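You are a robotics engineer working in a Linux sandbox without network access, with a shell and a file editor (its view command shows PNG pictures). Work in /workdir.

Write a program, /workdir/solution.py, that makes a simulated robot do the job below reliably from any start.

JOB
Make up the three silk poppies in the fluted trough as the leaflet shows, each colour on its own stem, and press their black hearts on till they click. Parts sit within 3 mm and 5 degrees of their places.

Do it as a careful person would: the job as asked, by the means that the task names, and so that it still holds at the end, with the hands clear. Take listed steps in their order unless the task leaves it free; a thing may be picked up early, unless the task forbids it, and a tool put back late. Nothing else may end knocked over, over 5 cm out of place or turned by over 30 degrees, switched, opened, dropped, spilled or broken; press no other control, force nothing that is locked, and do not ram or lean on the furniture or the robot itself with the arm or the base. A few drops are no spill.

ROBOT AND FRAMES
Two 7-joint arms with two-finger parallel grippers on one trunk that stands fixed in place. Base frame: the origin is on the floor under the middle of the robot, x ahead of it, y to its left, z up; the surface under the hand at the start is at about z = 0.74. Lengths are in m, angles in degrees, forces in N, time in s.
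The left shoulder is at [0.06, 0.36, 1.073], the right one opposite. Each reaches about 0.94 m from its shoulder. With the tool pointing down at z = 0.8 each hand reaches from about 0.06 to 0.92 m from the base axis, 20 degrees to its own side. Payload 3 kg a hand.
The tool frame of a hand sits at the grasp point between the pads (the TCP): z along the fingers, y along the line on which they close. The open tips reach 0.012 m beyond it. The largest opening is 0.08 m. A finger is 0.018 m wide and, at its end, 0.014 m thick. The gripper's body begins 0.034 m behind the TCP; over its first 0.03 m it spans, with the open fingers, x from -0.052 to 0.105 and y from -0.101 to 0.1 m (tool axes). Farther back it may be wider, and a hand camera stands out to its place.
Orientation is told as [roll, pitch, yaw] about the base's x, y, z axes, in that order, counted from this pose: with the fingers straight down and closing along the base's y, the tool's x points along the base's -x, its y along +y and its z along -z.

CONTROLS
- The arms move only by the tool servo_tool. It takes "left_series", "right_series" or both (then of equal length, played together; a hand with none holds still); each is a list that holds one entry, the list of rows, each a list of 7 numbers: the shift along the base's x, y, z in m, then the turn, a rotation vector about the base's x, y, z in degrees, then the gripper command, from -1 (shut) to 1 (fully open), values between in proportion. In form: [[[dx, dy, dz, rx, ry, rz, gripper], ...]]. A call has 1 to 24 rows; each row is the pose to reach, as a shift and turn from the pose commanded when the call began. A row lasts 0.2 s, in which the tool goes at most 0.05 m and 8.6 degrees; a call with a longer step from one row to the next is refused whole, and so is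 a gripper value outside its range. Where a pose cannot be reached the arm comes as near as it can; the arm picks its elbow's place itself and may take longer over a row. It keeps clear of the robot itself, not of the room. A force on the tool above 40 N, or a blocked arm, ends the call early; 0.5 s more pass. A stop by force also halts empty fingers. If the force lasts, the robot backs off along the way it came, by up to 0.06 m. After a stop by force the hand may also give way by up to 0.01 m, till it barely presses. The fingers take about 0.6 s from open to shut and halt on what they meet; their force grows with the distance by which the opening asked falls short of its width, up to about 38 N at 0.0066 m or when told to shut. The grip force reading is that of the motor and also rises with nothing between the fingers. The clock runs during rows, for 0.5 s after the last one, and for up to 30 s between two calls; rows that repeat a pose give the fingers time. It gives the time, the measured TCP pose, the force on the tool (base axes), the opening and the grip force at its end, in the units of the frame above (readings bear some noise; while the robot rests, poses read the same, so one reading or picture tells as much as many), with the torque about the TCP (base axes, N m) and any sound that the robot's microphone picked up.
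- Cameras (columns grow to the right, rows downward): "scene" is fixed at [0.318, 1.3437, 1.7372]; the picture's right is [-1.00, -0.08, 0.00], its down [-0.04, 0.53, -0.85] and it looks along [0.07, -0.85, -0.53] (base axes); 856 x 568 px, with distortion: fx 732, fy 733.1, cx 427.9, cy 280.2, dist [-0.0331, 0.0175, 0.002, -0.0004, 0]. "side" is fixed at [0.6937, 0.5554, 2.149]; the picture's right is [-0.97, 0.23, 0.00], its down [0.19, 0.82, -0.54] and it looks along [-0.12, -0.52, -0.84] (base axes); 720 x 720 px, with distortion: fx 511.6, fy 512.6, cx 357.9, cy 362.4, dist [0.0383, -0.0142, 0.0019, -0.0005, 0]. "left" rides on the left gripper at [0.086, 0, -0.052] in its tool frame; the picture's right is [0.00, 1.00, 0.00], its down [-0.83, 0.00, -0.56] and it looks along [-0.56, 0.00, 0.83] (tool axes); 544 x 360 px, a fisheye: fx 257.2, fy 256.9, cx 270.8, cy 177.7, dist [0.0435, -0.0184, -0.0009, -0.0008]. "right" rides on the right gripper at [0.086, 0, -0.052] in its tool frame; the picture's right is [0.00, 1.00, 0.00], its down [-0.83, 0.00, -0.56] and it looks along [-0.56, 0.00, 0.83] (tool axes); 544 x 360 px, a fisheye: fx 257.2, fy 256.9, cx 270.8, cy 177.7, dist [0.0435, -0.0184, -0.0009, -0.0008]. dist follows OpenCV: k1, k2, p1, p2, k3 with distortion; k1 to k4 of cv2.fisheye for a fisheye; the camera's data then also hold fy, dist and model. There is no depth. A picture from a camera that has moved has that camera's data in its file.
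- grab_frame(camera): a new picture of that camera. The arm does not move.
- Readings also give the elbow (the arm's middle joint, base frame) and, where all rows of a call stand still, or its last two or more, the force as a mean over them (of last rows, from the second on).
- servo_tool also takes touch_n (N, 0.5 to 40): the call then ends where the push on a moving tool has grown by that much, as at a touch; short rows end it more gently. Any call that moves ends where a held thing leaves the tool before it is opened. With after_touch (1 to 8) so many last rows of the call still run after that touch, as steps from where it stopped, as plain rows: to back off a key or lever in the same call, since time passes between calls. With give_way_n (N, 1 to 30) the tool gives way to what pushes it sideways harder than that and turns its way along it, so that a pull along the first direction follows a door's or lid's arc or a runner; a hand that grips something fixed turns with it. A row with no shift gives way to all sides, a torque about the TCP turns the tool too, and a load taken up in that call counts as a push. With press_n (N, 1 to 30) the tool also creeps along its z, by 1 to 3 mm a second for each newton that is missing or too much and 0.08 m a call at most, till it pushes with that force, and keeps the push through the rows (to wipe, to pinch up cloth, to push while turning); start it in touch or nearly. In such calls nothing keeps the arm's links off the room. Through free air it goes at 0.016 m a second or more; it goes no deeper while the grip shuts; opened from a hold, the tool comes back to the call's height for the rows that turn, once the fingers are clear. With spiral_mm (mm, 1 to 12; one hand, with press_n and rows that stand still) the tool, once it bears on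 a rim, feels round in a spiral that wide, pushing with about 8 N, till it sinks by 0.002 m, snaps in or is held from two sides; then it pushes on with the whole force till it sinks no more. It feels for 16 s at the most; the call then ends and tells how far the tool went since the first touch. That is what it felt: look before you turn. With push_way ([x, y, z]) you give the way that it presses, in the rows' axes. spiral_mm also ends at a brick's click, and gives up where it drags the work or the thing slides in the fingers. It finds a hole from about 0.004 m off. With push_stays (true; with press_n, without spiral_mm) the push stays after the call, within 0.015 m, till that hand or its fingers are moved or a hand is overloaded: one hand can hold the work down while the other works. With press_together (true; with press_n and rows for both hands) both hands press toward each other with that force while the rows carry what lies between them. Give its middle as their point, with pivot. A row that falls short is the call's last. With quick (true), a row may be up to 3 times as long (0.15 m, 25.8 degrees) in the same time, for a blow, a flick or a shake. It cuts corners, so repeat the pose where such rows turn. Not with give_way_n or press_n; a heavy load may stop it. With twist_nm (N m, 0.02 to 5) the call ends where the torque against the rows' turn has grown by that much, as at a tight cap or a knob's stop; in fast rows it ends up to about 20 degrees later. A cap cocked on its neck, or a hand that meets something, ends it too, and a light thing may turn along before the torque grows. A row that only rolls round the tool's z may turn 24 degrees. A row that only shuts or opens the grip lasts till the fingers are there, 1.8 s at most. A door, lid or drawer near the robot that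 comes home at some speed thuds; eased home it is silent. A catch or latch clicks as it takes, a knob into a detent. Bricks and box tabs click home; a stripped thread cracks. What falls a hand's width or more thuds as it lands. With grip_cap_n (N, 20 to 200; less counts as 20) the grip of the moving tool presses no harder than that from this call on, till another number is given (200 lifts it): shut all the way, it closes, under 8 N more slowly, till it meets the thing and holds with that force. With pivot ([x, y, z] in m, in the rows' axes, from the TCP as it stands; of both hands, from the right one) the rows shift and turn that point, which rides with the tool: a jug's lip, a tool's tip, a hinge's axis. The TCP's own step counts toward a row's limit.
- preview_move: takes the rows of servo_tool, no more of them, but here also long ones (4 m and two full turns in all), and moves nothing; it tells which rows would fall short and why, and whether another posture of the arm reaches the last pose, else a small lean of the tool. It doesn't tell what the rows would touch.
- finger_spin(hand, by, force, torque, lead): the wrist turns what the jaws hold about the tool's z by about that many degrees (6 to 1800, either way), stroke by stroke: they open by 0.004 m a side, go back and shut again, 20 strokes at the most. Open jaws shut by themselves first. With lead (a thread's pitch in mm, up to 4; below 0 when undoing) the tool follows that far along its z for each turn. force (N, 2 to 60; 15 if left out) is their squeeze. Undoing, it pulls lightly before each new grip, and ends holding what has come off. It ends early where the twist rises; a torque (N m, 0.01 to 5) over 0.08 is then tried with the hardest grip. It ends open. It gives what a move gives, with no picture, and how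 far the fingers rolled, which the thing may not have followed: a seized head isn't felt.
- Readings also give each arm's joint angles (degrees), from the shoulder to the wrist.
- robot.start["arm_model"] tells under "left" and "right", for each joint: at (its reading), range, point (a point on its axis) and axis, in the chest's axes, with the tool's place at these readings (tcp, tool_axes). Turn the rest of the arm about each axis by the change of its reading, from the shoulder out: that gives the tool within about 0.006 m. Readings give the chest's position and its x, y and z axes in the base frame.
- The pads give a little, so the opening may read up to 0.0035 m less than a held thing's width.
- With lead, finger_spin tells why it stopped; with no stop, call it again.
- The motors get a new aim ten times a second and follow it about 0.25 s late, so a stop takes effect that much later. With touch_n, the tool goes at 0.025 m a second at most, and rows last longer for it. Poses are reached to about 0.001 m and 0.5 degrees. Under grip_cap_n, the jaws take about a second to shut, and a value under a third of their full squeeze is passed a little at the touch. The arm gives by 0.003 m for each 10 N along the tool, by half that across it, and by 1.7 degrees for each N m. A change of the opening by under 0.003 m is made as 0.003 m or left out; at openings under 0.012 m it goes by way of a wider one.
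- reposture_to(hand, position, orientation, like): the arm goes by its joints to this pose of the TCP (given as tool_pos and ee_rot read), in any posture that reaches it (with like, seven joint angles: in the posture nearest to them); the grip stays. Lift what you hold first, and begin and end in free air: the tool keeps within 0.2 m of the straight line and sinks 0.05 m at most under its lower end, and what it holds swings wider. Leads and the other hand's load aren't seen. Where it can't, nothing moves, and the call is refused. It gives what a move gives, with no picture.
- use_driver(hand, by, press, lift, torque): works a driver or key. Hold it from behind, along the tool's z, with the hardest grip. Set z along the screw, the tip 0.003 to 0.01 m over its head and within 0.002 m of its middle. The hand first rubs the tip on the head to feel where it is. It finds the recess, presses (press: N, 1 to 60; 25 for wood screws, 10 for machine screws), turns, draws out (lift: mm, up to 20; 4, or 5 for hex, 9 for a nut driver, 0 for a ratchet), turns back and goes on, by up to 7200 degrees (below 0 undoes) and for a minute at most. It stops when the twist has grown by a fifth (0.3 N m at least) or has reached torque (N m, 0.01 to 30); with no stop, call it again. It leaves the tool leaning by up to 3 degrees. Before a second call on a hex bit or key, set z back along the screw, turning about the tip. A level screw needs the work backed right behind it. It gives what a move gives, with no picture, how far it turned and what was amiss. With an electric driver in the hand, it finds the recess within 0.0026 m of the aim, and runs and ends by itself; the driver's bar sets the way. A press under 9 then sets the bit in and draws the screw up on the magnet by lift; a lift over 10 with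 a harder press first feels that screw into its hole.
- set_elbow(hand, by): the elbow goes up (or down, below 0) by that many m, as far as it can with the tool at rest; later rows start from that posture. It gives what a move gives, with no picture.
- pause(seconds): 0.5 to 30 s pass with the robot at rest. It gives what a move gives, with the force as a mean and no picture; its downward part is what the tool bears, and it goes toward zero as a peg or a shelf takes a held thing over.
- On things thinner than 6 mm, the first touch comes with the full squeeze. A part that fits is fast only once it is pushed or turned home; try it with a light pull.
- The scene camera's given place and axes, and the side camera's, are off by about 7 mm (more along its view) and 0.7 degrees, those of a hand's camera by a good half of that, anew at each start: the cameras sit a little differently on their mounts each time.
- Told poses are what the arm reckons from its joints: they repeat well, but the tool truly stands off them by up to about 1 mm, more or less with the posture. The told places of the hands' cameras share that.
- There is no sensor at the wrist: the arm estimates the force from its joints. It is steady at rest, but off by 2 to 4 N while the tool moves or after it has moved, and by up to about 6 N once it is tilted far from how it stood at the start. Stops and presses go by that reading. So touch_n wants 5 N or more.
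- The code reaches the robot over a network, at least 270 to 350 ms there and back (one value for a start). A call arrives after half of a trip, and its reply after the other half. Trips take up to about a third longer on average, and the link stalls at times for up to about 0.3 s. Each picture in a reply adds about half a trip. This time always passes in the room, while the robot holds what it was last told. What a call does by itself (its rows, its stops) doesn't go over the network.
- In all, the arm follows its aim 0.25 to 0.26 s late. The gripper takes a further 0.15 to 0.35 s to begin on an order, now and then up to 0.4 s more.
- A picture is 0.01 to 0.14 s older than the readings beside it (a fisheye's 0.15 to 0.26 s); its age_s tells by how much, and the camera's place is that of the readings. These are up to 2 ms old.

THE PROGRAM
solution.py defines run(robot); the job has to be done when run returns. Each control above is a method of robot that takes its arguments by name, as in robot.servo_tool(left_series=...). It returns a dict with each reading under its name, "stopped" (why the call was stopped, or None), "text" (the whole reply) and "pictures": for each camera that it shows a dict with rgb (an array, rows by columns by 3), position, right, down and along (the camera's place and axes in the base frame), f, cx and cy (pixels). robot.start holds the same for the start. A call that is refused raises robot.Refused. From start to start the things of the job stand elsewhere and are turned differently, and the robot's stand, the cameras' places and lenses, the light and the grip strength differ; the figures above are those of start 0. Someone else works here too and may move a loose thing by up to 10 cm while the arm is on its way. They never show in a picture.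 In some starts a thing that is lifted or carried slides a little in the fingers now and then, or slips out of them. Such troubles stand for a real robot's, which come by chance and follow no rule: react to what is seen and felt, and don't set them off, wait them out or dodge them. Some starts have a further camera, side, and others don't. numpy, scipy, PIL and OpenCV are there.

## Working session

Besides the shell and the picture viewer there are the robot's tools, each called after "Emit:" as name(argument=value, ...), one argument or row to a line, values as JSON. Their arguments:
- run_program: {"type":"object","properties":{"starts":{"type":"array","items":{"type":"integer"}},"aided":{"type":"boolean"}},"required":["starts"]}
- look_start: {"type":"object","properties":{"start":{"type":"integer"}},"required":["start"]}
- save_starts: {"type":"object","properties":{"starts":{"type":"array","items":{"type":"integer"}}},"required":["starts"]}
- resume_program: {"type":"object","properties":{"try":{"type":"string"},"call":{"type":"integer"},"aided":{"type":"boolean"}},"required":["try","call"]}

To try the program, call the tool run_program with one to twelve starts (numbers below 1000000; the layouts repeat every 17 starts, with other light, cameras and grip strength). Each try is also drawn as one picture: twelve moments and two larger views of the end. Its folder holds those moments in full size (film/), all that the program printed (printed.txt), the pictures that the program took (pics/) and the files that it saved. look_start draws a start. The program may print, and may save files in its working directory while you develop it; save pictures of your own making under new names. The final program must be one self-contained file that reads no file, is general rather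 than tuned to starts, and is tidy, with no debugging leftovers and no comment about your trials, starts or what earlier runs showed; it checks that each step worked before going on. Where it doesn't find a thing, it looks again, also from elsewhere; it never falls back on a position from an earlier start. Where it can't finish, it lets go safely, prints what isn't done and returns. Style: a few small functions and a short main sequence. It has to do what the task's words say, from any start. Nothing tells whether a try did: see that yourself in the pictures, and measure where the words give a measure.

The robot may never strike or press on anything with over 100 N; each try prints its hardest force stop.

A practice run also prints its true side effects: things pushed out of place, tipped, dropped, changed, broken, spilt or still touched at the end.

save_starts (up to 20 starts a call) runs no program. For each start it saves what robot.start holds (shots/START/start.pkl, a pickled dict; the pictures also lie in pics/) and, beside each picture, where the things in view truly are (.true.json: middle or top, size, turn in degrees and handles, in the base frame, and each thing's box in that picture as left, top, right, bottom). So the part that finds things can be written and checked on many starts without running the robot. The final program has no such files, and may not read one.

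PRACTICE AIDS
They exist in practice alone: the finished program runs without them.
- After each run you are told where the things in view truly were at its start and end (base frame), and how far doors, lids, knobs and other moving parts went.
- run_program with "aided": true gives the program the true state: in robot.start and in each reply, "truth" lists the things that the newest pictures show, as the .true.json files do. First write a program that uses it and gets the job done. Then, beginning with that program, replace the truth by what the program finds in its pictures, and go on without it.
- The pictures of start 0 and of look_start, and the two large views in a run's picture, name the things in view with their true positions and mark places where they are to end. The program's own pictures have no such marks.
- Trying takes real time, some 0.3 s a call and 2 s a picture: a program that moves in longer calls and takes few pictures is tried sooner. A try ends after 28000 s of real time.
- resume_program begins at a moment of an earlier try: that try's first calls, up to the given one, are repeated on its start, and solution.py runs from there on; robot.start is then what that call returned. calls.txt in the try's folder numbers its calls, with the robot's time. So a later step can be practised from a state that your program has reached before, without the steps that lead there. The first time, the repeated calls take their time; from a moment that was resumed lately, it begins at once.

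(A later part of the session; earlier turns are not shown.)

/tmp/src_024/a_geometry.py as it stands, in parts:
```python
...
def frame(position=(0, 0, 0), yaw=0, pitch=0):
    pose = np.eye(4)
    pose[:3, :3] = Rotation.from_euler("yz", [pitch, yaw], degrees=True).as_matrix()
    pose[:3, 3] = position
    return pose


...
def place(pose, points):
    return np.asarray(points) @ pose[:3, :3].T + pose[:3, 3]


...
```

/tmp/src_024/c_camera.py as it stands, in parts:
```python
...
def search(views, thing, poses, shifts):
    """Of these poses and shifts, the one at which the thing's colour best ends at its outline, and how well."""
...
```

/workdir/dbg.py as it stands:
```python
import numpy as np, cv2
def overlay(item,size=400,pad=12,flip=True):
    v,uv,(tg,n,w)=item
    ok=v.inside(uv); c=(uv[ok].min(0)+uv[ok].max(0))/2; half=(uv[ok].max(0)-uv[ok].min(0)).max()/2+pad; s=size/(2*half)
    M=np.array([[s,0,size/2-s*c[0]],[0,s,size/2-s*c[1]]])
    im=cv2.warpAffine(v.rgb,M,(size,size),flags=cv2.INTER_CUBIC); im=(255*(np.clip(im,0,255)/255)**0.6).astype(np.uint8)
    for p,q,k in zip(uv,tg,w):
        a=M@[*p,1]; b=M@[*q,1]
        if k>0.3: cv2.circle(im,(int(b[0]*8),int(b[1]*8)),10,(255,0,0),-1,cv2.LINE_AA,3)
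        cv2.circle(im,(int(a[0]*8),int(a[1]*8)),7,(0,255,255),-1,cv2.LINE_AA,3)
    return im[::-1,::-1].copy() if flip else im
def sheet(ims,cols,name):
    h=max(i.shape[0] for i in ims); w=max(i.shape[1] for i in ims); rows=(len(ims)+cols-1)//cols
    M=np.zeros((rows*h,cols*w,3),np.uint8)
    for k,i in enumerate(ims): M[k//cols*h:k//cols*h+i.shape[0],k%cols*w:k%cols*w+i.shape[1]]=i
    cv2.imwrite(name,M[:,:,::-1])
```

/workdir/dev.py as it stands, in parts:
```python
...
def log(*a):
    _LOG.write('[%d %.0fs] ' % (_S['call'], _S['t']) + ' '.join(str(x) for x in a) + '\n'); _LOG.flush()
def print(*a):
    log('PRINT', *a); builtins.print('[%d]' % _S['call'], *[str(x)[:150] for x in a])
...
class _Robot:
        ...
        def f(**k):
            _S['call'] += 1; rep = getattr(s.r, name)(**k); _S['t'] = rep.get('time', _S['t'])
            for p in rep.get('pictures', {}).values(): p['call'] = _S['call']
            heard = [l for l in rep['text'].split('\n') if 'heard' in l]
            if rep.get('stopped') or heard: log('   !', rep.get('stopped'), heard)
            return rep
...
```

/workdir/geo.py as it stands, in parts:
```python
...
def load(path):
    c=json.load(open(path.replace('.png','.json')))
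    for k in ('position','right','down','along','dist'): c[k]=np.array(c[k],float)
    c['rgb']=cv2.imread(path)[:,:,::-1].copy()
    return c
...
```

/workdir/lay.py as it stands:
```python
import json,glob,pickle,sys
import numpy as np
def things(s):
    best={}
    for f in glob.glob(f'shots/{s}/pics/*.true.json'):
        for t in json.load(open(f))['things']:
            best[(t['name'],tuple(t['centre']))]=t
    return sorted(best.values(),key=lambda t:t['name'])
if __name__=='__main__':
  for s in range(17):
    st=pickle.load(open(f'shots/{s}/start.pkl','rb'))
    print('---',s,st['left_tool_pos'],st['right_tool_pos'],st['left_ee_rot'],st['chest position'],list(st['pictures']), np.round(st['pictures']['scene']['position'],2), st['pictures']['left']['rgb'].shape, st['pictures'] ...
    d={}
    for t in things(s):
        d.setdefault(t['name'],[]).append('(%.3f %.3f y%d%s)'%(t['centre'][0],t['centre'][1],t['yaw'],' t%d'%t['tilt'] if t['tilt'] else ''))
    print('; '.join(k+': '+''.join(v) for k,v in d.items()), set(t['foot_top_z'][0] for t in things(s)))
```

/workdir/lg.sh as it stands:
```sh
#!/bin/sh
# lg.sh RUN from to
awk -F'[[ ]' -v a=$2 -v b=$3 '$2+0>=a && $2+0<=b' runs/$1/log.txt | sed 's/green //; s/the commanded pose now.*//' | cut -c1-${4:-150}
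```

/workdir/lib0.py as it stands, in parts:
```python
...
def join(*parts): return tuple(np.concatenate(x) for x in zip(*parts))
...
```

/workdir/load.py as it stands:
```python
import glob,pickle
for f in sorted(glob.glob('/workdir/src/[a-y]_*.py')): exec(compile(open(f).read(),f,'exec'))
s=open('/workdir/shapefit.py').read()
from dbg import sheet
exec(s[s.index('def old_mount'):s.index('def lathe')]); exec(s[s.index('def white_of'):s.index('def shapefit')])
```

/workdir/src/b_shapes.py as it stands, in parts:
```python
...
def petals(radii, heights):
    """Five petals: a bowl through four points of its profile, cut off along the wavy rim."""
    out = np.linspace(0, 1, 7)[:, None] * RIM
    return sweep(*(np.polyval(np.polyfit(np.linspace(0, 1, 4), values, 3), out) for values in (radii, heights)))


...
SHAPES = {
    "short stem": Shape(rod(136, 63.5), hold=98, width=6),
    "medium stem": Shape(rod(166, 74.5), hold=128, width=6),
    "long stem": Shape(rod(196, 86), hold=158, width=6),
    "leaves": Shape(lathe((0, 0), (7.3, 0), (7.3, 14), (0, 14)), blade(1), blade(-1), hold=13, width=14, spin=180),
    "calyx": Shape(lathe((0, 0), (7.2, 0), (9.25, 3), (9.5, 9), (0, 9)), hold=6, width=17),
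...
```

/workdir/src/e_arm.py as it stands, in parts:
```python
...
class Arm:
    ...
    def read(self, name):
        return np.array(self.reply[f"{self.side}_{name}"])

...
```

```bash
cd /workdir && cat simplan.py; cat t4.py | head -50; cat ev.py; cat vf.py
```

```text
from load import *
import time,sys
from lay import things
NAMES={'leaves':'leaf pair','calyx':'flower calyx','ring':'wide petal ring','cup':'small petal cup'}
def true_bench(s):
    class R: start=pickle.load(open(f'shots/{s}/start.pkl','rb'))
    b=Bench(R); T=things(s); t=[t for t in T if 'trough' in t['name']][0]; b.trough.pose=frame((*t['centre'][:2],TABLE),t['yaw'])
    b.leaflet.pose=pickle.load(open('leaflets.pkl','rb'))[s]
    rng=np.random.default_rng(s); T=[T[i] for i in rng.permutation(len(T))]
    for th in b.loose:
        if th.kind=='heart': continue
        t=[t for t in T if t['name']==NAMES.get(th.kind,th.kind)][0]; T.remove(t); th.pose=frame((*t['centre'][:2],t['foot_top_z'][0]),t['yaw'])
    b.find_rack(); return b
def sim(s,b=None):
    b=b or true_bench(s); out=''; t0=time.time()
    for step in STEPS[:-1]:
        out+=' | '+step[:2]
        for f in b.flowers:
            for leg in range(3):
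                c=[t for t in b.loose if (t.kind,t.colour)==f.needs(step)] if leg==0 else [th]
                try:
                    goal,found=ways(b,f,c[0]); site,arm,tool=choose_grip(b,c,found); th=site.thing
                    arm.held=th; arm.grip=np.linalg.inv(tool)@th.pose; to,pose=choose_drop(arm,found); t2=pose@np.linalg.inv(arm.grip); arm.held=None
                except Trouble as e: th=c[0]; out+=' !!(%.2f,%.2f)'%tuple(th.pose[:2,3]); b.arms[0].held=b.arms[1].held=None; to=goal; pose=goal.pose
                else: out+=('>' if leg else ' ')+'%s%.0f,%.0f'%(arm.side[0],site.room(arm,tool),to.room(arm,t2))
                th.pose=pose
                if to is goal: break
            b.loose.remove(th)
            if step!='stem': th.pose=frame((*f.top()[:2],f.seat(th.kind)),yaw_of(pose))
            f.parts.append(th)
    print(s,round(time.time()-t0),out,flush=True)
if __name__=='__main__':
    for s in sys.argv[1:]: sim(int(s))
from simplan import *
AW={0:[(0.88,-0.16)],5:[(0.81,0.08),(0.87,-0.19)],10:[(0.88,0.03)],13:[(0.84,0.09)],14:[(0.86,-0.15)],16:[(0.85,-0.15)]}
def draw(b,s):
    im=np.full((300,520,3),255,np.uint8); px=lambda p:np.c_[260-p[:,1]*520,300-(p[:,0]-0.53)*520].astype(int)
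    for x in np.arange(0.6,1.1,0.1): cv2.line(im,tuple(px(np.array([[x,1]]))[0].tolist()),tuple(px(np.array([[x,-1]]))[0].tolist()),(220,220,220))
    for t in [b.trough,b.rack,b.leaflet,*b.loose]:
        if t.pose is None: continue
        for u,v in px(place(t.pose,t.shape.points)): cv2.circle(im,(int(u),int(v)),0,dict(green=(0,140,0),red=(0,0,255),blue=(255,0,0),cream=(0,160,200),white=(150,150,150))[t.colour],-1)
    cv2.putText(im,str(s),(5,25),0,0.8,(0,0,0),2); return im
def best_room(b,th):
    site=Site(b,th,th.pose); r=by_grip(site.rooms(b.arms),yaw_of(th.pose))+grippable(th); i=np.unravel_index(r.argmax(),r.shape)
    return r.max(),b.arms[i[0]].side[0],TILTS[i[1]],wrap(HEADINGS[i[2]]+yaw_of(th.pose))
def stand(b):
    for f in b.flowers:
        st=[t for t in b.loose if t.kind==f.stem][0]; st.pose=frame(b.hole(f.along)-UP*HOLE_DEPTH)
if __name__=='__main__':
  if sys.argv[1]=='draw':
    ims=[draw(true_bench(s),s) for s in AW]; cv2.imwrite('v/o.png',np.vstack([np.hstack(ims[:3]),np.hstack(ims[3:])]))
  else:
   for s in map(int,sys.argv[1:]):
    for p in AW[s]:
        b=true_bench(s); th=min([t for t in b.loose if t.pose is not None],key=lambda t:np.linalg.norm(t.pose[:2,3]-p)); P0=b.trough.pose.copy(); out=''
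        b.loose=[t for t in b.loose if t is th or 'stem' in t.kind]
        for dx,dy in ((-0.04,0),(-0.03,0.03),(-0.03,-0.03),(-0.07,0),(-0.1,0)):
            b.trough.pose=shifted(P0,(dx,dy,0)); stand(b); out+=' (%d,%d): %.0f %s t%d h%d'%(dx*100,dy*100,*best_room(b,th))
        print(s,th.kind,out,flush=True)
from vf import *
from scipy.stats import norm
import ast
OLD=[(0, 0), (1.2, 0), (-1.2, 0), (0, 1.1), (0, -1.1), (2.4, 0), (-2.4, 0), (1.3, 1.3), (-1.3, 1.3), (-1.3, -1.3), (1.3, -1.3)]
rows=[]
for run in sys.argv[1:]:
    F,name=runfits(run); L=open('runs/%s/log.txt'%run).read().split('\n'); lags=[]; seen=set()
    for l in L:
        if ' lag ' in l: lags.append(float(l.split('lag')[1].split()[0]))
        if 'PECK' not in l: continue
        call=int(l[1:].split()[0]); lg,lags=lags,[]
        G=[f for f in F if f['call']<call]
        m=G[-1]; kind=[f for f in G if f['who']=='feel_grip'][-1]['kind']
        if 'stem' in kind or kind=='leaves': continue
        gp=[f for f in G if f['who']=='feel_grip' and len(f['views'])==1][-1]
        if gp['call'] in seen: continue
        seen.add(gp['call'])
        pk=[f for f in G if f['who']=='locate' and f['kind']==kind]; pk=max([f for f in pk if f['call']==pk[-1]['call']],key=lambda f:f['share'])
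        gl=[l2 for l2 in L if ' grip ' in l2 and int(l2[1:].split()[0])==m['call']][-1]
        foot=np.array(ast.literal_eval(gl[gl.index('[',5):gl.index(']',12+gl.index('[',5))+1]))/1000
        T=Thing(kind,pk['colour']); tool=gp['views'][0]['tool']; hp=heading_of(tool); hm=heading_of(m['views'][-1]['tool'])
        # grip x as used, taken before the tool is set upright
        g3=[f for f in G if f['who']=='feel_grip' and f['call']==m['call']][0]
        tilt_p=tilt_of(tool); tilt_m=tilt_of(m['views'][-1]['tool'])
        def footin(p):
            g=np.linalg.inv(tool)@p; return (tool_frame((0,0,0),0,tilt_p)@g)[:3,3]
        R=frame(yaw=-hm)[:3,:3]; pv,mv=pk['get'](),m['get'](); Tm=Thing(m['kind'],'green'); ztip=round((m['out'][2,3]-.894)/.03)*.03+.894
        def pick(z):
            p=pk['out'].copy()
            if z: p[2,3]=.74
            for _ in range(2): p,_s=fit(pv,T,p,(3,3,z or 3,0,0,6*bool(T.shape.spin)),(3,2,1.5)); p[2,3]=.74 if z and _==0 else p[2,3]
            return p
        def tipf(z,n):
            p=m['out'].copy()
            if z: p[2,3]=ztip
            return fit(mv[:n],Tm,p,(3,3,z or 3,0,0,0),(3,2,1.5))[0]
        out={}
        for nm,zp,zt,n in (('stereo3',0,0,3),('stereo2',0,0,2),('fixed3',.01,.01,3),('fixed2',.01,.01,2),('tip.3',0,.3,3),('both.15',.1,.3,2)):
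            out[nm]=1000*((R@(tipf(zt,n)-m['out'])[:3,3])[0]-(footin(pick(zp))[0]-foot[0]))
        ok=[x<(2.3 if kind=='heart' else 1.9) for x in lg]
        t=np.arange(-6,6,.05); like=np.ones_like(t)
        for (a,b),o in zip(OLD,ok):
            if b: continue
            ins=norm.cdf((1.0-abs(t-a))/.2)*.94+.02; like*=ins if o else 1-ins
        rows.append((run,kind,out,like)); print(run[4:],kind,''.join('o' if o else 'x' for o in ok),' '.join('%s %.1f'%kv for kv in out.items()),'z %.1f %.1f'%(pk['out'][2,3]*1000-740,1000*(m['out'][2,3]-ztip)),flush=True)
t=np.arange(-6,6,.05)
for nm in ['used']+list(rows[0][2]):
    best=max((sum(np.log((norm.pdf(t,r[2].get(nm,0)+mu,sd)*r[3]).sum()*.05) for r in rows),mu,sd) for mu in np.arange(-2,2,.1) for sd in np.arange(.2,2,.1))
    print(nm,np.round(best,2))
from load import *
import sys,os,re
def runfits(run):
    d=glob.glob('/workdir/runs/%s*'%run)[0] if not os.path.isdir('/workdir/runs/'+run) else '/workdir/runs/'+run
    calls=[int(l.split()[0]) for l in open(d+'/calls.txt') if 'grab_frame' in l]
    pics=sorted([p for p in glob.glob(d+'/pics/*.png') if not os.path.basename(p).startswith('000')],key=lambda p:int(os.path.basename(p).split('_')[0]))
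    name=dict(zip(calls,pics)); F=pickle.load(open(d+'/fits.pkl','rb'))
    def mk(dd):
        v=View.__new__(View); v.__dict__.update(dd); v.picture=dict(dd['picture']); v.picture['rgb']=cv2.imread(name[v.picture['call']])[:,:,::-1].copy()
        v.rgb=v.picture['rgb'].astype(np.float32); v.tints={}; v.clear=cv2.imdecode(dd['clear'],0); return v
    for f in F: f['get']=(lambda f=f:[mk(x) for x in f['views']])
    return F,name
if __name__=='__main__':
    F,name=runfits(sys.argv[1]); ims=[]; size=int(os.environ.get('SZ',400))
    for a in sys.argv[2:]:
        if a=='list':
            for i,f in enumerate(F): print(i,f['call'],f['who'],f['kind'],[v['picture'].get('call') for v in f['views']],round(f['share'],2))
        elif a[0]=='p': ims.append((255*(cv2.imread(name[int(a[1:])])[::-1,::-1,::-1]/255)**0.6).astype(np.uint8))
        else:
            f=F[int(a)]
            for v in f['get'](): ims.append(show(v,SHAPES[f['kind']],f['out'],f['colour'],size))
    if ims: sheet(ims,min(len(ims),int(os.environ.get('COLS',3))),'v/o.png')
```

```bash
cd /workdir && cat x1.py; cat x2.py | head -40; cat load.py; cat sv.py; python3 - <<'E'
import re,glob
for r in sorted(glob.glob('runs/024_*')):
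    L=open(r+'/log.txt').read().split('\n')
    print(r,[re.sub(r'.*grip (\w+ \w+).*rot\[.*, (.*)\] d .*share ([\d.]+).*',r'\1 \2 \3',l) for l in L if ' grip ' in l and ('ring' in l or 'cup' in l) and re.search(r'(ring|cup) 1 ',l)][:3])
E
```

```text
P = builtins.print
def state(a, tag=''):
    P(tag, a.side, 'lag', _r((a.measured() - a.pose)[:3, 3] * 1000), 'F', a.read('ft_force').tolist(), 'M', a.read('moment').tolist(), 'snap' * ('snap' in a.reply['text']))
def posture(a, tag=''):
    P(tag, a.side, 'q', a.read('joint angles').tolist(), 'elbow', a.read('elbow').tolist(), _r(a.read('tool_pos'), 3))
def run(robot):
    robot.start.setdefault('chest position', [0, 0, 1.0728])
    L, R = Arm(robot, 'left'), Arm(robot, 'right'); posture(L); posture(R)
    L.reply = robot.set_elbow(hand='left', by=0.3); posture(L, 'after set_elbow'); P(L.reply['text'][:200].split('\n')[0:2], L.reply['time'])
    top = np.array([0.7997, -0.0426, 0.968])
    tool = tool_frame(top, -32, 20); tool[:3, 3] = top - tool[:3, :3] @ (0.007, 0, 0.012)
    L.go(shifted(L.pose, UP * 0.03)); L.go(shifted(tool, UP * 0.035)); L.go(shifted(tool, UP * 0.03), gap=0, grip_cap_n=200); L.go(shifted(tool, UP * 0.005), step=0.01); state(L); posture(L)
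    for depth in np.arange(0.003, 0.025, 0.003):
        L.go(shifted(tool, -UP * depth), step=0.003); state(L, '%.0f' % (depth * 1000))
        if 'snap' in L.reply['text'] or L.read('ft_force')[2] > 30: break
    robot.grab_frame(camera='left'); robot.grab_frame(camera='scene')
    L.go(shifted(tool, UP * 0.04), step=0.01); state(L)
    robot.grab_frame(camera='left')
P = builtins.print
def run(robot):
    P(robot.start['text'][:1500])
    for c in ('scene', 'right'): robot.grab_frame(camera=c)
import glob,pickle
for f in sorted(glob.glob('/workdir/src/[a-y]_*.py')): exec(compile(open(f).read(),f,'exec'))
s=open('/workdir/shapefit.py').read()
from dbg import sheet
exec(s[s.index('def old_mount'):s.index('def lathe')]); exec(s[s.index('def white_of'):s.index('def shapefit')])
from vf import *
import json
def survey_views(run, first=0):
    F,name=runfits(run); cs=sorted(name)[first:first+6]; tours=[]
    for side,cc in (('left',cs[:3]),('right',cs[3:])):
        a=Arm.__new__(Arm); a.mount=np.eye(4); a.white=None
        vs=[without_hand(View(dict(json.load(open(name[c].replace('.png','.json'))),rgb=cv2.imread(name[c])[:,:,::-1].copy()),0.08,np.eye(4),None)) for c in cc]
        tours.append(a.calibrate(vs))
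    return tours
def triang(obs):
    from scipy.optimize import least_squares
    r=least_squares(lambda p:np.concatenate([v.project(p[None])[0]-uv for v,uv in obs]),[0.9,0,0.8]); return r.x,np.abs(r.fun).max()
def old_views(run):
    e=pickle.load(open(f'/workdir/runs/{run}/e.pkl','rb')); tours=[]
    for side in ('left','right'):
        a=Arm.__new__(Arm); a.mount=np.eye(4); a.white=None
        tours.append(a.calibrate([without_hand(View(p,0.08,np.eye(4),None)) for p in e[side]]))
    return tours
def bench0(s=0):
    class R: start=pickle.load(open(f'/workdir/shots/{s%17}/start.pkl','rb'))
    return Bench(R)
runs/024_start1 ['blue ring -23.5 0.71', 'cream ring -56.5 0.61', 'red ring -163.3 0.76']
runs/024_start12 ['blue ring -111.5 0.61', 'cream ring -31.7 0.56', 'red ring -103.9 0.70']
runs/024_start3 ['blue ring -105.5 0.59', 'cream ring -54.2 0.58', 'red ring -115.2 0.76']
runs/024_start6 ['blue ring -107.4 0.53', 'cream ring -29.2 0.58', 'cream ring -29.0 0.17']
runs/024_start7 ['blue ring -116.2 0.68', 'cream ring -59.2 0.64', 'red ring -77.8 0.76']
runs/024_start9 ['blue ring -108.6 0.69', 'cream ring -34.1 0.55']
```

```bash
cd /workdir && ./lg.sh 024_start3 374 422 170; ./lg.sh 024_start3 476 552 170
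```

```text
[374 652s] PRINT cream poppy, ring: the cream ring is not where it was
[387 670s] SURVEY trough [729.5, -47.8, 740.0] y-101.7 l0.0 | cream ring [776.9, -478.3, 739.8] y7.4 l0.0; red ring [818.7, -331.4, 739.1] y-1.2 l0.0; blue cup [657.5, -3
[387 670s] PICK cream ring right [776.9, -478.3, 739.8] y7.4 l0.0 h-9 t15 room 24
[393 696s]   locate cream ring 3 [779.7, -477.8, 739.5] y-62.1 l0.0 d [2.8, 0.5, -0.2] share 0.76
[397 701s]   grip cream ring 1 [0.1, 0.2, -17.5] rot[-0.1, -0.1, -54.2] d [0.0, 0.2, -0.0] share 0.58 gap 56.3 sag -0.5
[398 703s]  DROP [733.0, -48.5, 938.0] y-29.7 l0.0 h25 t15 room 24
[404 712s]   grip cream ring 3 [0.8, -0.1, -18.1] rot[-0.3, -1.1, -53.8] d [0.8, -0.3, -0.6] share 0.75 gap 56.3 sag -0.5
[404 712s]   locate tip for ring 3 [732.0, -46.0, 952.2] y0.0 l0.0 d [-1.0, 2.4, -1.8] share 0.84
[406 715s]   grip cream ring 4 [0.4, -0.1, -18.2] rot[-0.3, 0.2, -53.8] d [-0.0, 0.0, -0.0] share 0.62 gap 55.2 sag -0.5
[406 715s]   locate tip for ring 4 [731.8, -46.0, 952.6] y0.0 l0.0 d [-1.2, 2.5, -1.4] share 0.85
[408 718s]    lag -0.1 F [2.8, -0.4, 1.6]
[409 720s]   PECK cream ring (0, 0)
[413 725s]   SEAT cream ring dz -1.7 share 0.83 yaw err 10.4
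[419 737s]   TURN cream ring -10.4
[421 739s]   SEAT cream ring dz -1.8 share 0.73 yaw err -0.2
[421 739s] PICK red ring right [818.7, -331.4, 739.1] y-1.2 l0.0 h43 t25 room 21
[476 844s]   SEAT blue cup dz -3.4 share 0.49 yaw err 0.7
[476 844s] PICK cream cup right [605.8, -112.4, 739.5] y-3.4 l0.0 h25 t15 room 24
[482 870s]   locate cream cup 3 [606.5, -112.6, 739.9] y-4.5 l0.0 d [0.7, -0.1, 0.4] share 0.78
[486 876s]   grip cream cup 1 [0.4, -0.2, -24.3] rot[0.1, 0.0, -28.9] d [-0.0, -0.2, -0.7] share 0.61 gap 36.6 sag -0.8
[487 878s]  DROP [733.0, -48.5, 943.0] y6.3 l0.0 h35 t15 room 24
[493 885s]   grip cream cup 3 [0.4, 0.1, -24.2] rot[0.3, 0.2, -37.5] d [0.0, 0.3, 0.1] share 0.65 gap 36.0 sag -0.8
[493 885s]   locate tip for cup 3 [731.7, -46.3, 952.4] y0.0 l0.0 d [-1.3, 2.2, -1.6] share 0.85
[495 888s]   grip cream cup 4 [3.4, -0.2, -25.3] rot[1.2, -1.3, -36.8] d [2.9, -0.2, -1.1] share 0.71 gap 36.0 sag -0.8
[495 888s]   locate tip for cup 4 [731.4, -46.3, 952.8] y0.0 l0.0 d [-1.6, 2.1, -1.2] share 0.92
[497 891s]    lag 4.0 F [1.2, 0.3, 8.0]
[500 895s]    lag 4.1 F [-1.1, 0.0, 7.8]
[503 898s]    lag 3.8 F [0.4, 0.3, 7.7]
[506 902s]    lag 4.0 F [1.4, -1.3, 8.1]
[509 905s]    lag 4.0 F [1.8, -0.3, 5.7]
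[510 906s]   PECK cream cup None
[516 912s]   grip cream cup 3 [2.8, -0.0, -24.6] rot[1.3, -0.0, -35.8] d [0.0, 0.2, 0.7] share 0.67 gap 35.8 sag -0.8
[516 912s]   locate tip for cup 3 [731.2, -46.7, 952.7] y0.0 l0.0 d [-1.8, 1.8, -1.3] share 0.92
[518 914s]   grip cream cup 4 [2.8, -0.0, -24.6] rot[1.5, -0.1, -35.5] d [0.0, 0.0, 0.0] share 0.61 gap 35.8 sag -0.8
[518 914s]   locate tip for cup 4 [731.2, -46.6, 952.6] y0.0 l0.0 d [-1.8, 1.8, -1.4] share 0.95
[520 918s]    lag 0.5 F [-1.3, -2.0, 2.7]
[521 919s]   PECK cream cup (0, 0)
[525 925s]   SEAT cream cup dz -2.7 share 0.53 yaw err -3.2
[531 936s]   TURN cream cup 3.2
[533 938s]   SEAT cream cup dz -4.1 share 0.33 yaw err 9.0
[539 949s]   TURN cream cup -9.0
[541 950s]   SEAT cream cup dz -1.2 share 0.34 yaw err 15.1
[547 966s]   TURN cream cup -15.1
[549 968s]   SEAT cream cup dz -3.6 share 0.52 yaw err -31.1
[549 968s] PICK red cup right [609.7, -379.9, 739.4] y25.2 l0.0 h33 t20 room 22
```

```bash
cd /workdir && cat > t6.py <<'E'
from load import *
import re
rows=[]
for r in sorted(glob.glob('runs/02[34]_*')):
    cur=None
    for l in open(r+'/log.txt'):
        m=re.search(r'grip \w+ (ring|cup) (\d) \[(.*?)\] rot\[.*, (.*?)\] d .*share ([\d.]+) gap ([\d.]+)',l)
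        if 'PICK' in l and cur: rows.append(cur); cur=None
        if m:
            cur=cur or [m[1],[]]; cur[1].append((float(m[4]),float(m[6]),float(m[3].split(',')[0])))
for kind in ('ring','cup'):
    R=[r[1] for r in rows if r[0]==kind and len(r[1])>1]
    R.sort(key=lambda a:a[0][0]%36)
    print(kind,' | '.join('%.0f(%.0f):%+.0f g%.1f%+.1f x%+.1f'%(a[0][0]%36,a[0][0]%360,a[-1][0]-a[0][0],a[0][1],a[-1][1]-a[0][1],a[-1][2]-a[0][2]) for a in R))
    P=SHAPES[kind].points; w=[]
    sh=petals((7.07, 17.59, 24.26, 28.78), (1.38, 7.52, 10.55, 14.72)) if kind=='ring' else petals((6.11, 15.44, 18.55, 19.86), (2.2, 10.2, 16.1, 22.1))
    rim=sh[-1]; rim=np.concatenate([np.linspace(rim[i],rim[i+1],10) for i in range(60)])
    for y in range(0,180,4):
        q=place(frame(yaw=y),rim); q=q[np.abs(q[:,0])<8.4]; w.append('%d:%.1f'%(y,np.ptp(q[:,1])))
    print(' '.join(w))
E
python3 t6.py
```

```text
ring 0(252):-0 g53.8+0.0 x-0.3 | 1(253):-0 g53.9+0.0 x-0.1 | 1(325):-3 g53.9+0.0 x-0.2 | 2(254):+1 g54.6+0.0 x+0.3 | 3(3):+0 g54.6+0.0 x+0.0 | 4(256):-0 g54.8+0.0 x+0.1 | 4(328):-1 g54.4+0.0 x-0.1 | 7(331):+0 g55.0+0.0 x+0.0 | 12(336):+2 g55.9+0.0 x-0.1 | 12(300):+1 g55.9+0.0 x-0.1 | 12(336):+2 g55.9-0.1 x+0.0 | 13(301):+1 g55.9+0.0 x+0.0 | 14(338):-0 g56.1+0.0 x-0.9 | 16(304):+0 g56.3+0.0 x+0.1 | 16(196):-0 g56.3+0.0 x+0.2 | 17(197):-0 g56.3+0.0 x+0.4 | 18(306):+0 g56.3-1.1 x+0.3 | 19(307):+0 g56.0+0.0 x-0.2 | 21(309):-0 g56.1+0.0 x+0.1 | 28(316):-1 g55.2+0.0 x-0.3 | 28(244):-1 g55.4+0.0 x-0.1 | 29(245):+0 g55.3+0.0 x-0.2 | 29(245):-0 g55.4-0.1 x+0.0 | 30(282):+3 g55.0-0.8 x-0.1 | 32(248):-0 g54.7+0.0 x-0.4 | 32(248):-1 g54.4+0.0 x+0.0 | 33(321):-0 g54.8-0.2 x-0.1 | 34(250):-1 g54.4+0.0 x-0.7 | 35(251):-1 g53.9-0.3 x-1.4 | 35(251):+1 g53.9-0.3 x-0.5
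0:57.4 4:57.0 8:57.1 12:57.0 16:56.7 20:57.3 24:57.6 28:57.9 32:58.1 36:58.1 40:57.7 44:57.4 48:57.1 52:56.8 56:56.9 60:57.1 64:57.3 68:57.6 72:58.0 76:58.1 80:58.0 84:57.9 88:57.5 92:57.6 96:57.7 100:57.7 104:58.0 108:58.2 112:58.1 116:57.9 120:57.4 124:56.8 128:57.4 132:57.8 136:58.0 140:58.0 144:57.9 148:57.8 152:57.6 156:57.5 160:57.4 164:57.8 168:58.0 172:58.1 176:57.9
cup 1(1):-0 g35.9+0.0 x+0.0 | 1(289):+0 g36.2+0.0 x+0.0 | 4(328):+1 g36.3+0.0 x+0.0 | 5(5):+1 g36.6+0.0 x+0.2 | 5(329):+0 g36.4+0.0 x-0.1 | 6(330):+0 g36.3+0.0 x-0.1 | 7(331):+1 g36.7+0.0 x+0.1 | 7(331):-7 g36.6-0.8 x+2.4 | 7(331):+2 g36.9+0.0 x+0.0 | 8(332):+2 g36.8+0.0 x+0.3 | 11(335):+1 g37.0+0.0 x-0.2 | 14(302):-1 g37.2+0.0 x+0.0 | 16(16):-1 g37.7+0.0 x+0.0 | 16(16):-2 g37.4+0.0 x+0.1 | 16(340):+0 g37.7+0.0 x+0.2 | 16(340):+1 g37.4+0.0 x+0.0 | 19(307):-3 g37.2-1.5 x+3.6 | 21(273):+1 g37.4+0.0 x+0.0 | 27(27):+0 g36.7-0.1 x+0.0 | 27(279):-0 g36.6+0.0 x+0.0 | 29(353):+1 g36.5+0.0 x-0.1 | 30(282):+0 g37.1+0.0 x+0.2 | 31(31):-1 g37.0-0.3 x+0.2 | 31(283):+0 g36.6+0.0 x+0.1 | 31(283):+0 g36.5-0.2 x+0.0 | 32(356):-0 g36.3+0.0 x+0.1 | 33(285):-0 g36.3+0.0 x-0.1 | 35(359):+1 g35.7+0.0 x+0.0
0:39.5 4:39.4 8:39.4 12:39.5 16:39.4 20:39.4 24:39.7 28:39.8 32:39.9 36:39.9 40:39.7 44:39.7 48:39.6 52:39.5 56:39.4 60:39.4 64:39.4 68:39.7 72:39.9 76:40.0 80:40.0 84:39.9 88:39.7 92:39.6 96:39.6 100:39.7 104:39.9 108:40.0 112:40.0 116:39.8 120:39.6 124:39.3 128:39.6 132:39.8 136:40.0 140:40.0 144:39.9 148:39.7 152:39.7 156:39.6 160:39.6 164:39.8 168:39.9 172:40.0 176:39.8
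```

```bash
cd /workdir; python3 -c "
import json,glob
f=sorted(glob.glob('shots/0/pics/*scene*.true.json'))[0]; T=json.load(open(f)); T=T if isinstance(T,list) else T.get('things',T)
print([t['name'] for t in T]); print(T[0]); print([t for t in T if 'cup' in t['name']][0])"; cat lay.py; grep -rl tilt runs/011*/ | head; tail -c 900 runs/011*/printed.txt
```

```text
['fluted trough', 'short stem', 'leaf pair', 'flower calyx', 'wide petal ring', 'small petal cup', 'long stem', 'leaf pair', 'flower calyx', 'wide petal ring', 'small petal cup', 'medium stem', 'leaf pair', 'flower calyx', 'wide petal ring', 'small petal cup']
{'name': 'fluted trough', 'centre': [0.754, -0.054, 0.767], 'size': [0.248, 0.068, 0.054], 'yaw': -71.0, 'tilt': 0, 'foot_top_z': [0.74, 0.794], 'box': [259, 268, 302, 347]}
{'name': 'small petal cup', 'centre': [0.784, -0.439, 0.751], 'size': [0.04, 0.038, 0.022], 'yaw': -49.0, 'tilt': 0, 'foot_top_z': [0.74, 0.762], 'box': [295, 226, 309, 238]}
import json,glob,pickle,sys
import numpy as np
def things(s):
    best={}
    for f in glob.glob(f'shots/{s}/pics/*.true.json'):
        for t in json.load(open(f))['things']:
            best[(t['name'],tuple(t['centre']))]=t
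    return sorted(best.values(),key=lambda t:t['name'])
if __name__=='__main__':
  for s in range(17):
    st=pickle.load(open(f'shots/{s}/start.pkl','rb'))
    print('---',s,st['left_tool_pos'],st['right_tool_pos'],st['left_ee_rot'],st['chest position'],list(st['pictures']), np.round(st['pictures']['scene']['position'],2), st['pictures']['left']['rgb'].shape, st['pictures']['left']['f'])
    d={}
    for t in things(s):
        d.setdefault(t['name'],[]).append('(%.3f %.3f y%d%s)'%(t['centre'][0],t['centre'][1],t['yaw'],' t%d'%t['tilt'] if t['tilt'] else ''))
    print('; '.join(k+': '+''.join(v) for k,v in d.items()), set(t['foot_top_z'][0] for t in things(s)))
runs/011_start9/printed.txt
ed by as much as was asked; the commanded pose now lies on the row's line, as far along as the tool got"]
{'name': 'small petal cup', 'centre': [0.599, -0.208, 0.751], 'size': [0.04, 0.038, 0.022], 'yaw': -39.0, 'tilt': 0, 'foot_top_z': [0.74, 0.762]}
open r 673.9 [0.7137, -0.0336, 0.9678] F [0.9, 0.9, -0.6] gap 0.0601 0.1  []
{'name': 'small petal cup', 'centre': [0.599, -0.208, 0.751], 'size': [0.04, 0.038, 0.022], 'yaw': -39.0, 'tilt': 0, 'foot_top_z': [0.74, 0.762]}
{'name': 'long stem', 'centre': [0.713, -0.034, 0.856], 'size': [0.012, 0.012, 0.196], 'yaw': -109.0, 'tilt': 0, 'foot_top_z': [0.758, 0.954]}
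grip l 688.3 [0.6373, 0.3295, 0.7671] F [1.1, 0.7, -1.3] gap 0.0139 18.2  []
 -2.0 |   3.1  3.3  0.3  3.1  3.2 0.0139
 -1.0 |   3.1  3.2  3.1  3.1  3.1 0.0139
  0.0 |   3.0  2.9  1.6  2.9  3.0 0.0139
  1.0 |   2.6  2.9  2.6  2.5  2.2 0.0139
  2.0 |   2.3  2.4  0.4 -0.5 -0.5 0.0139
```

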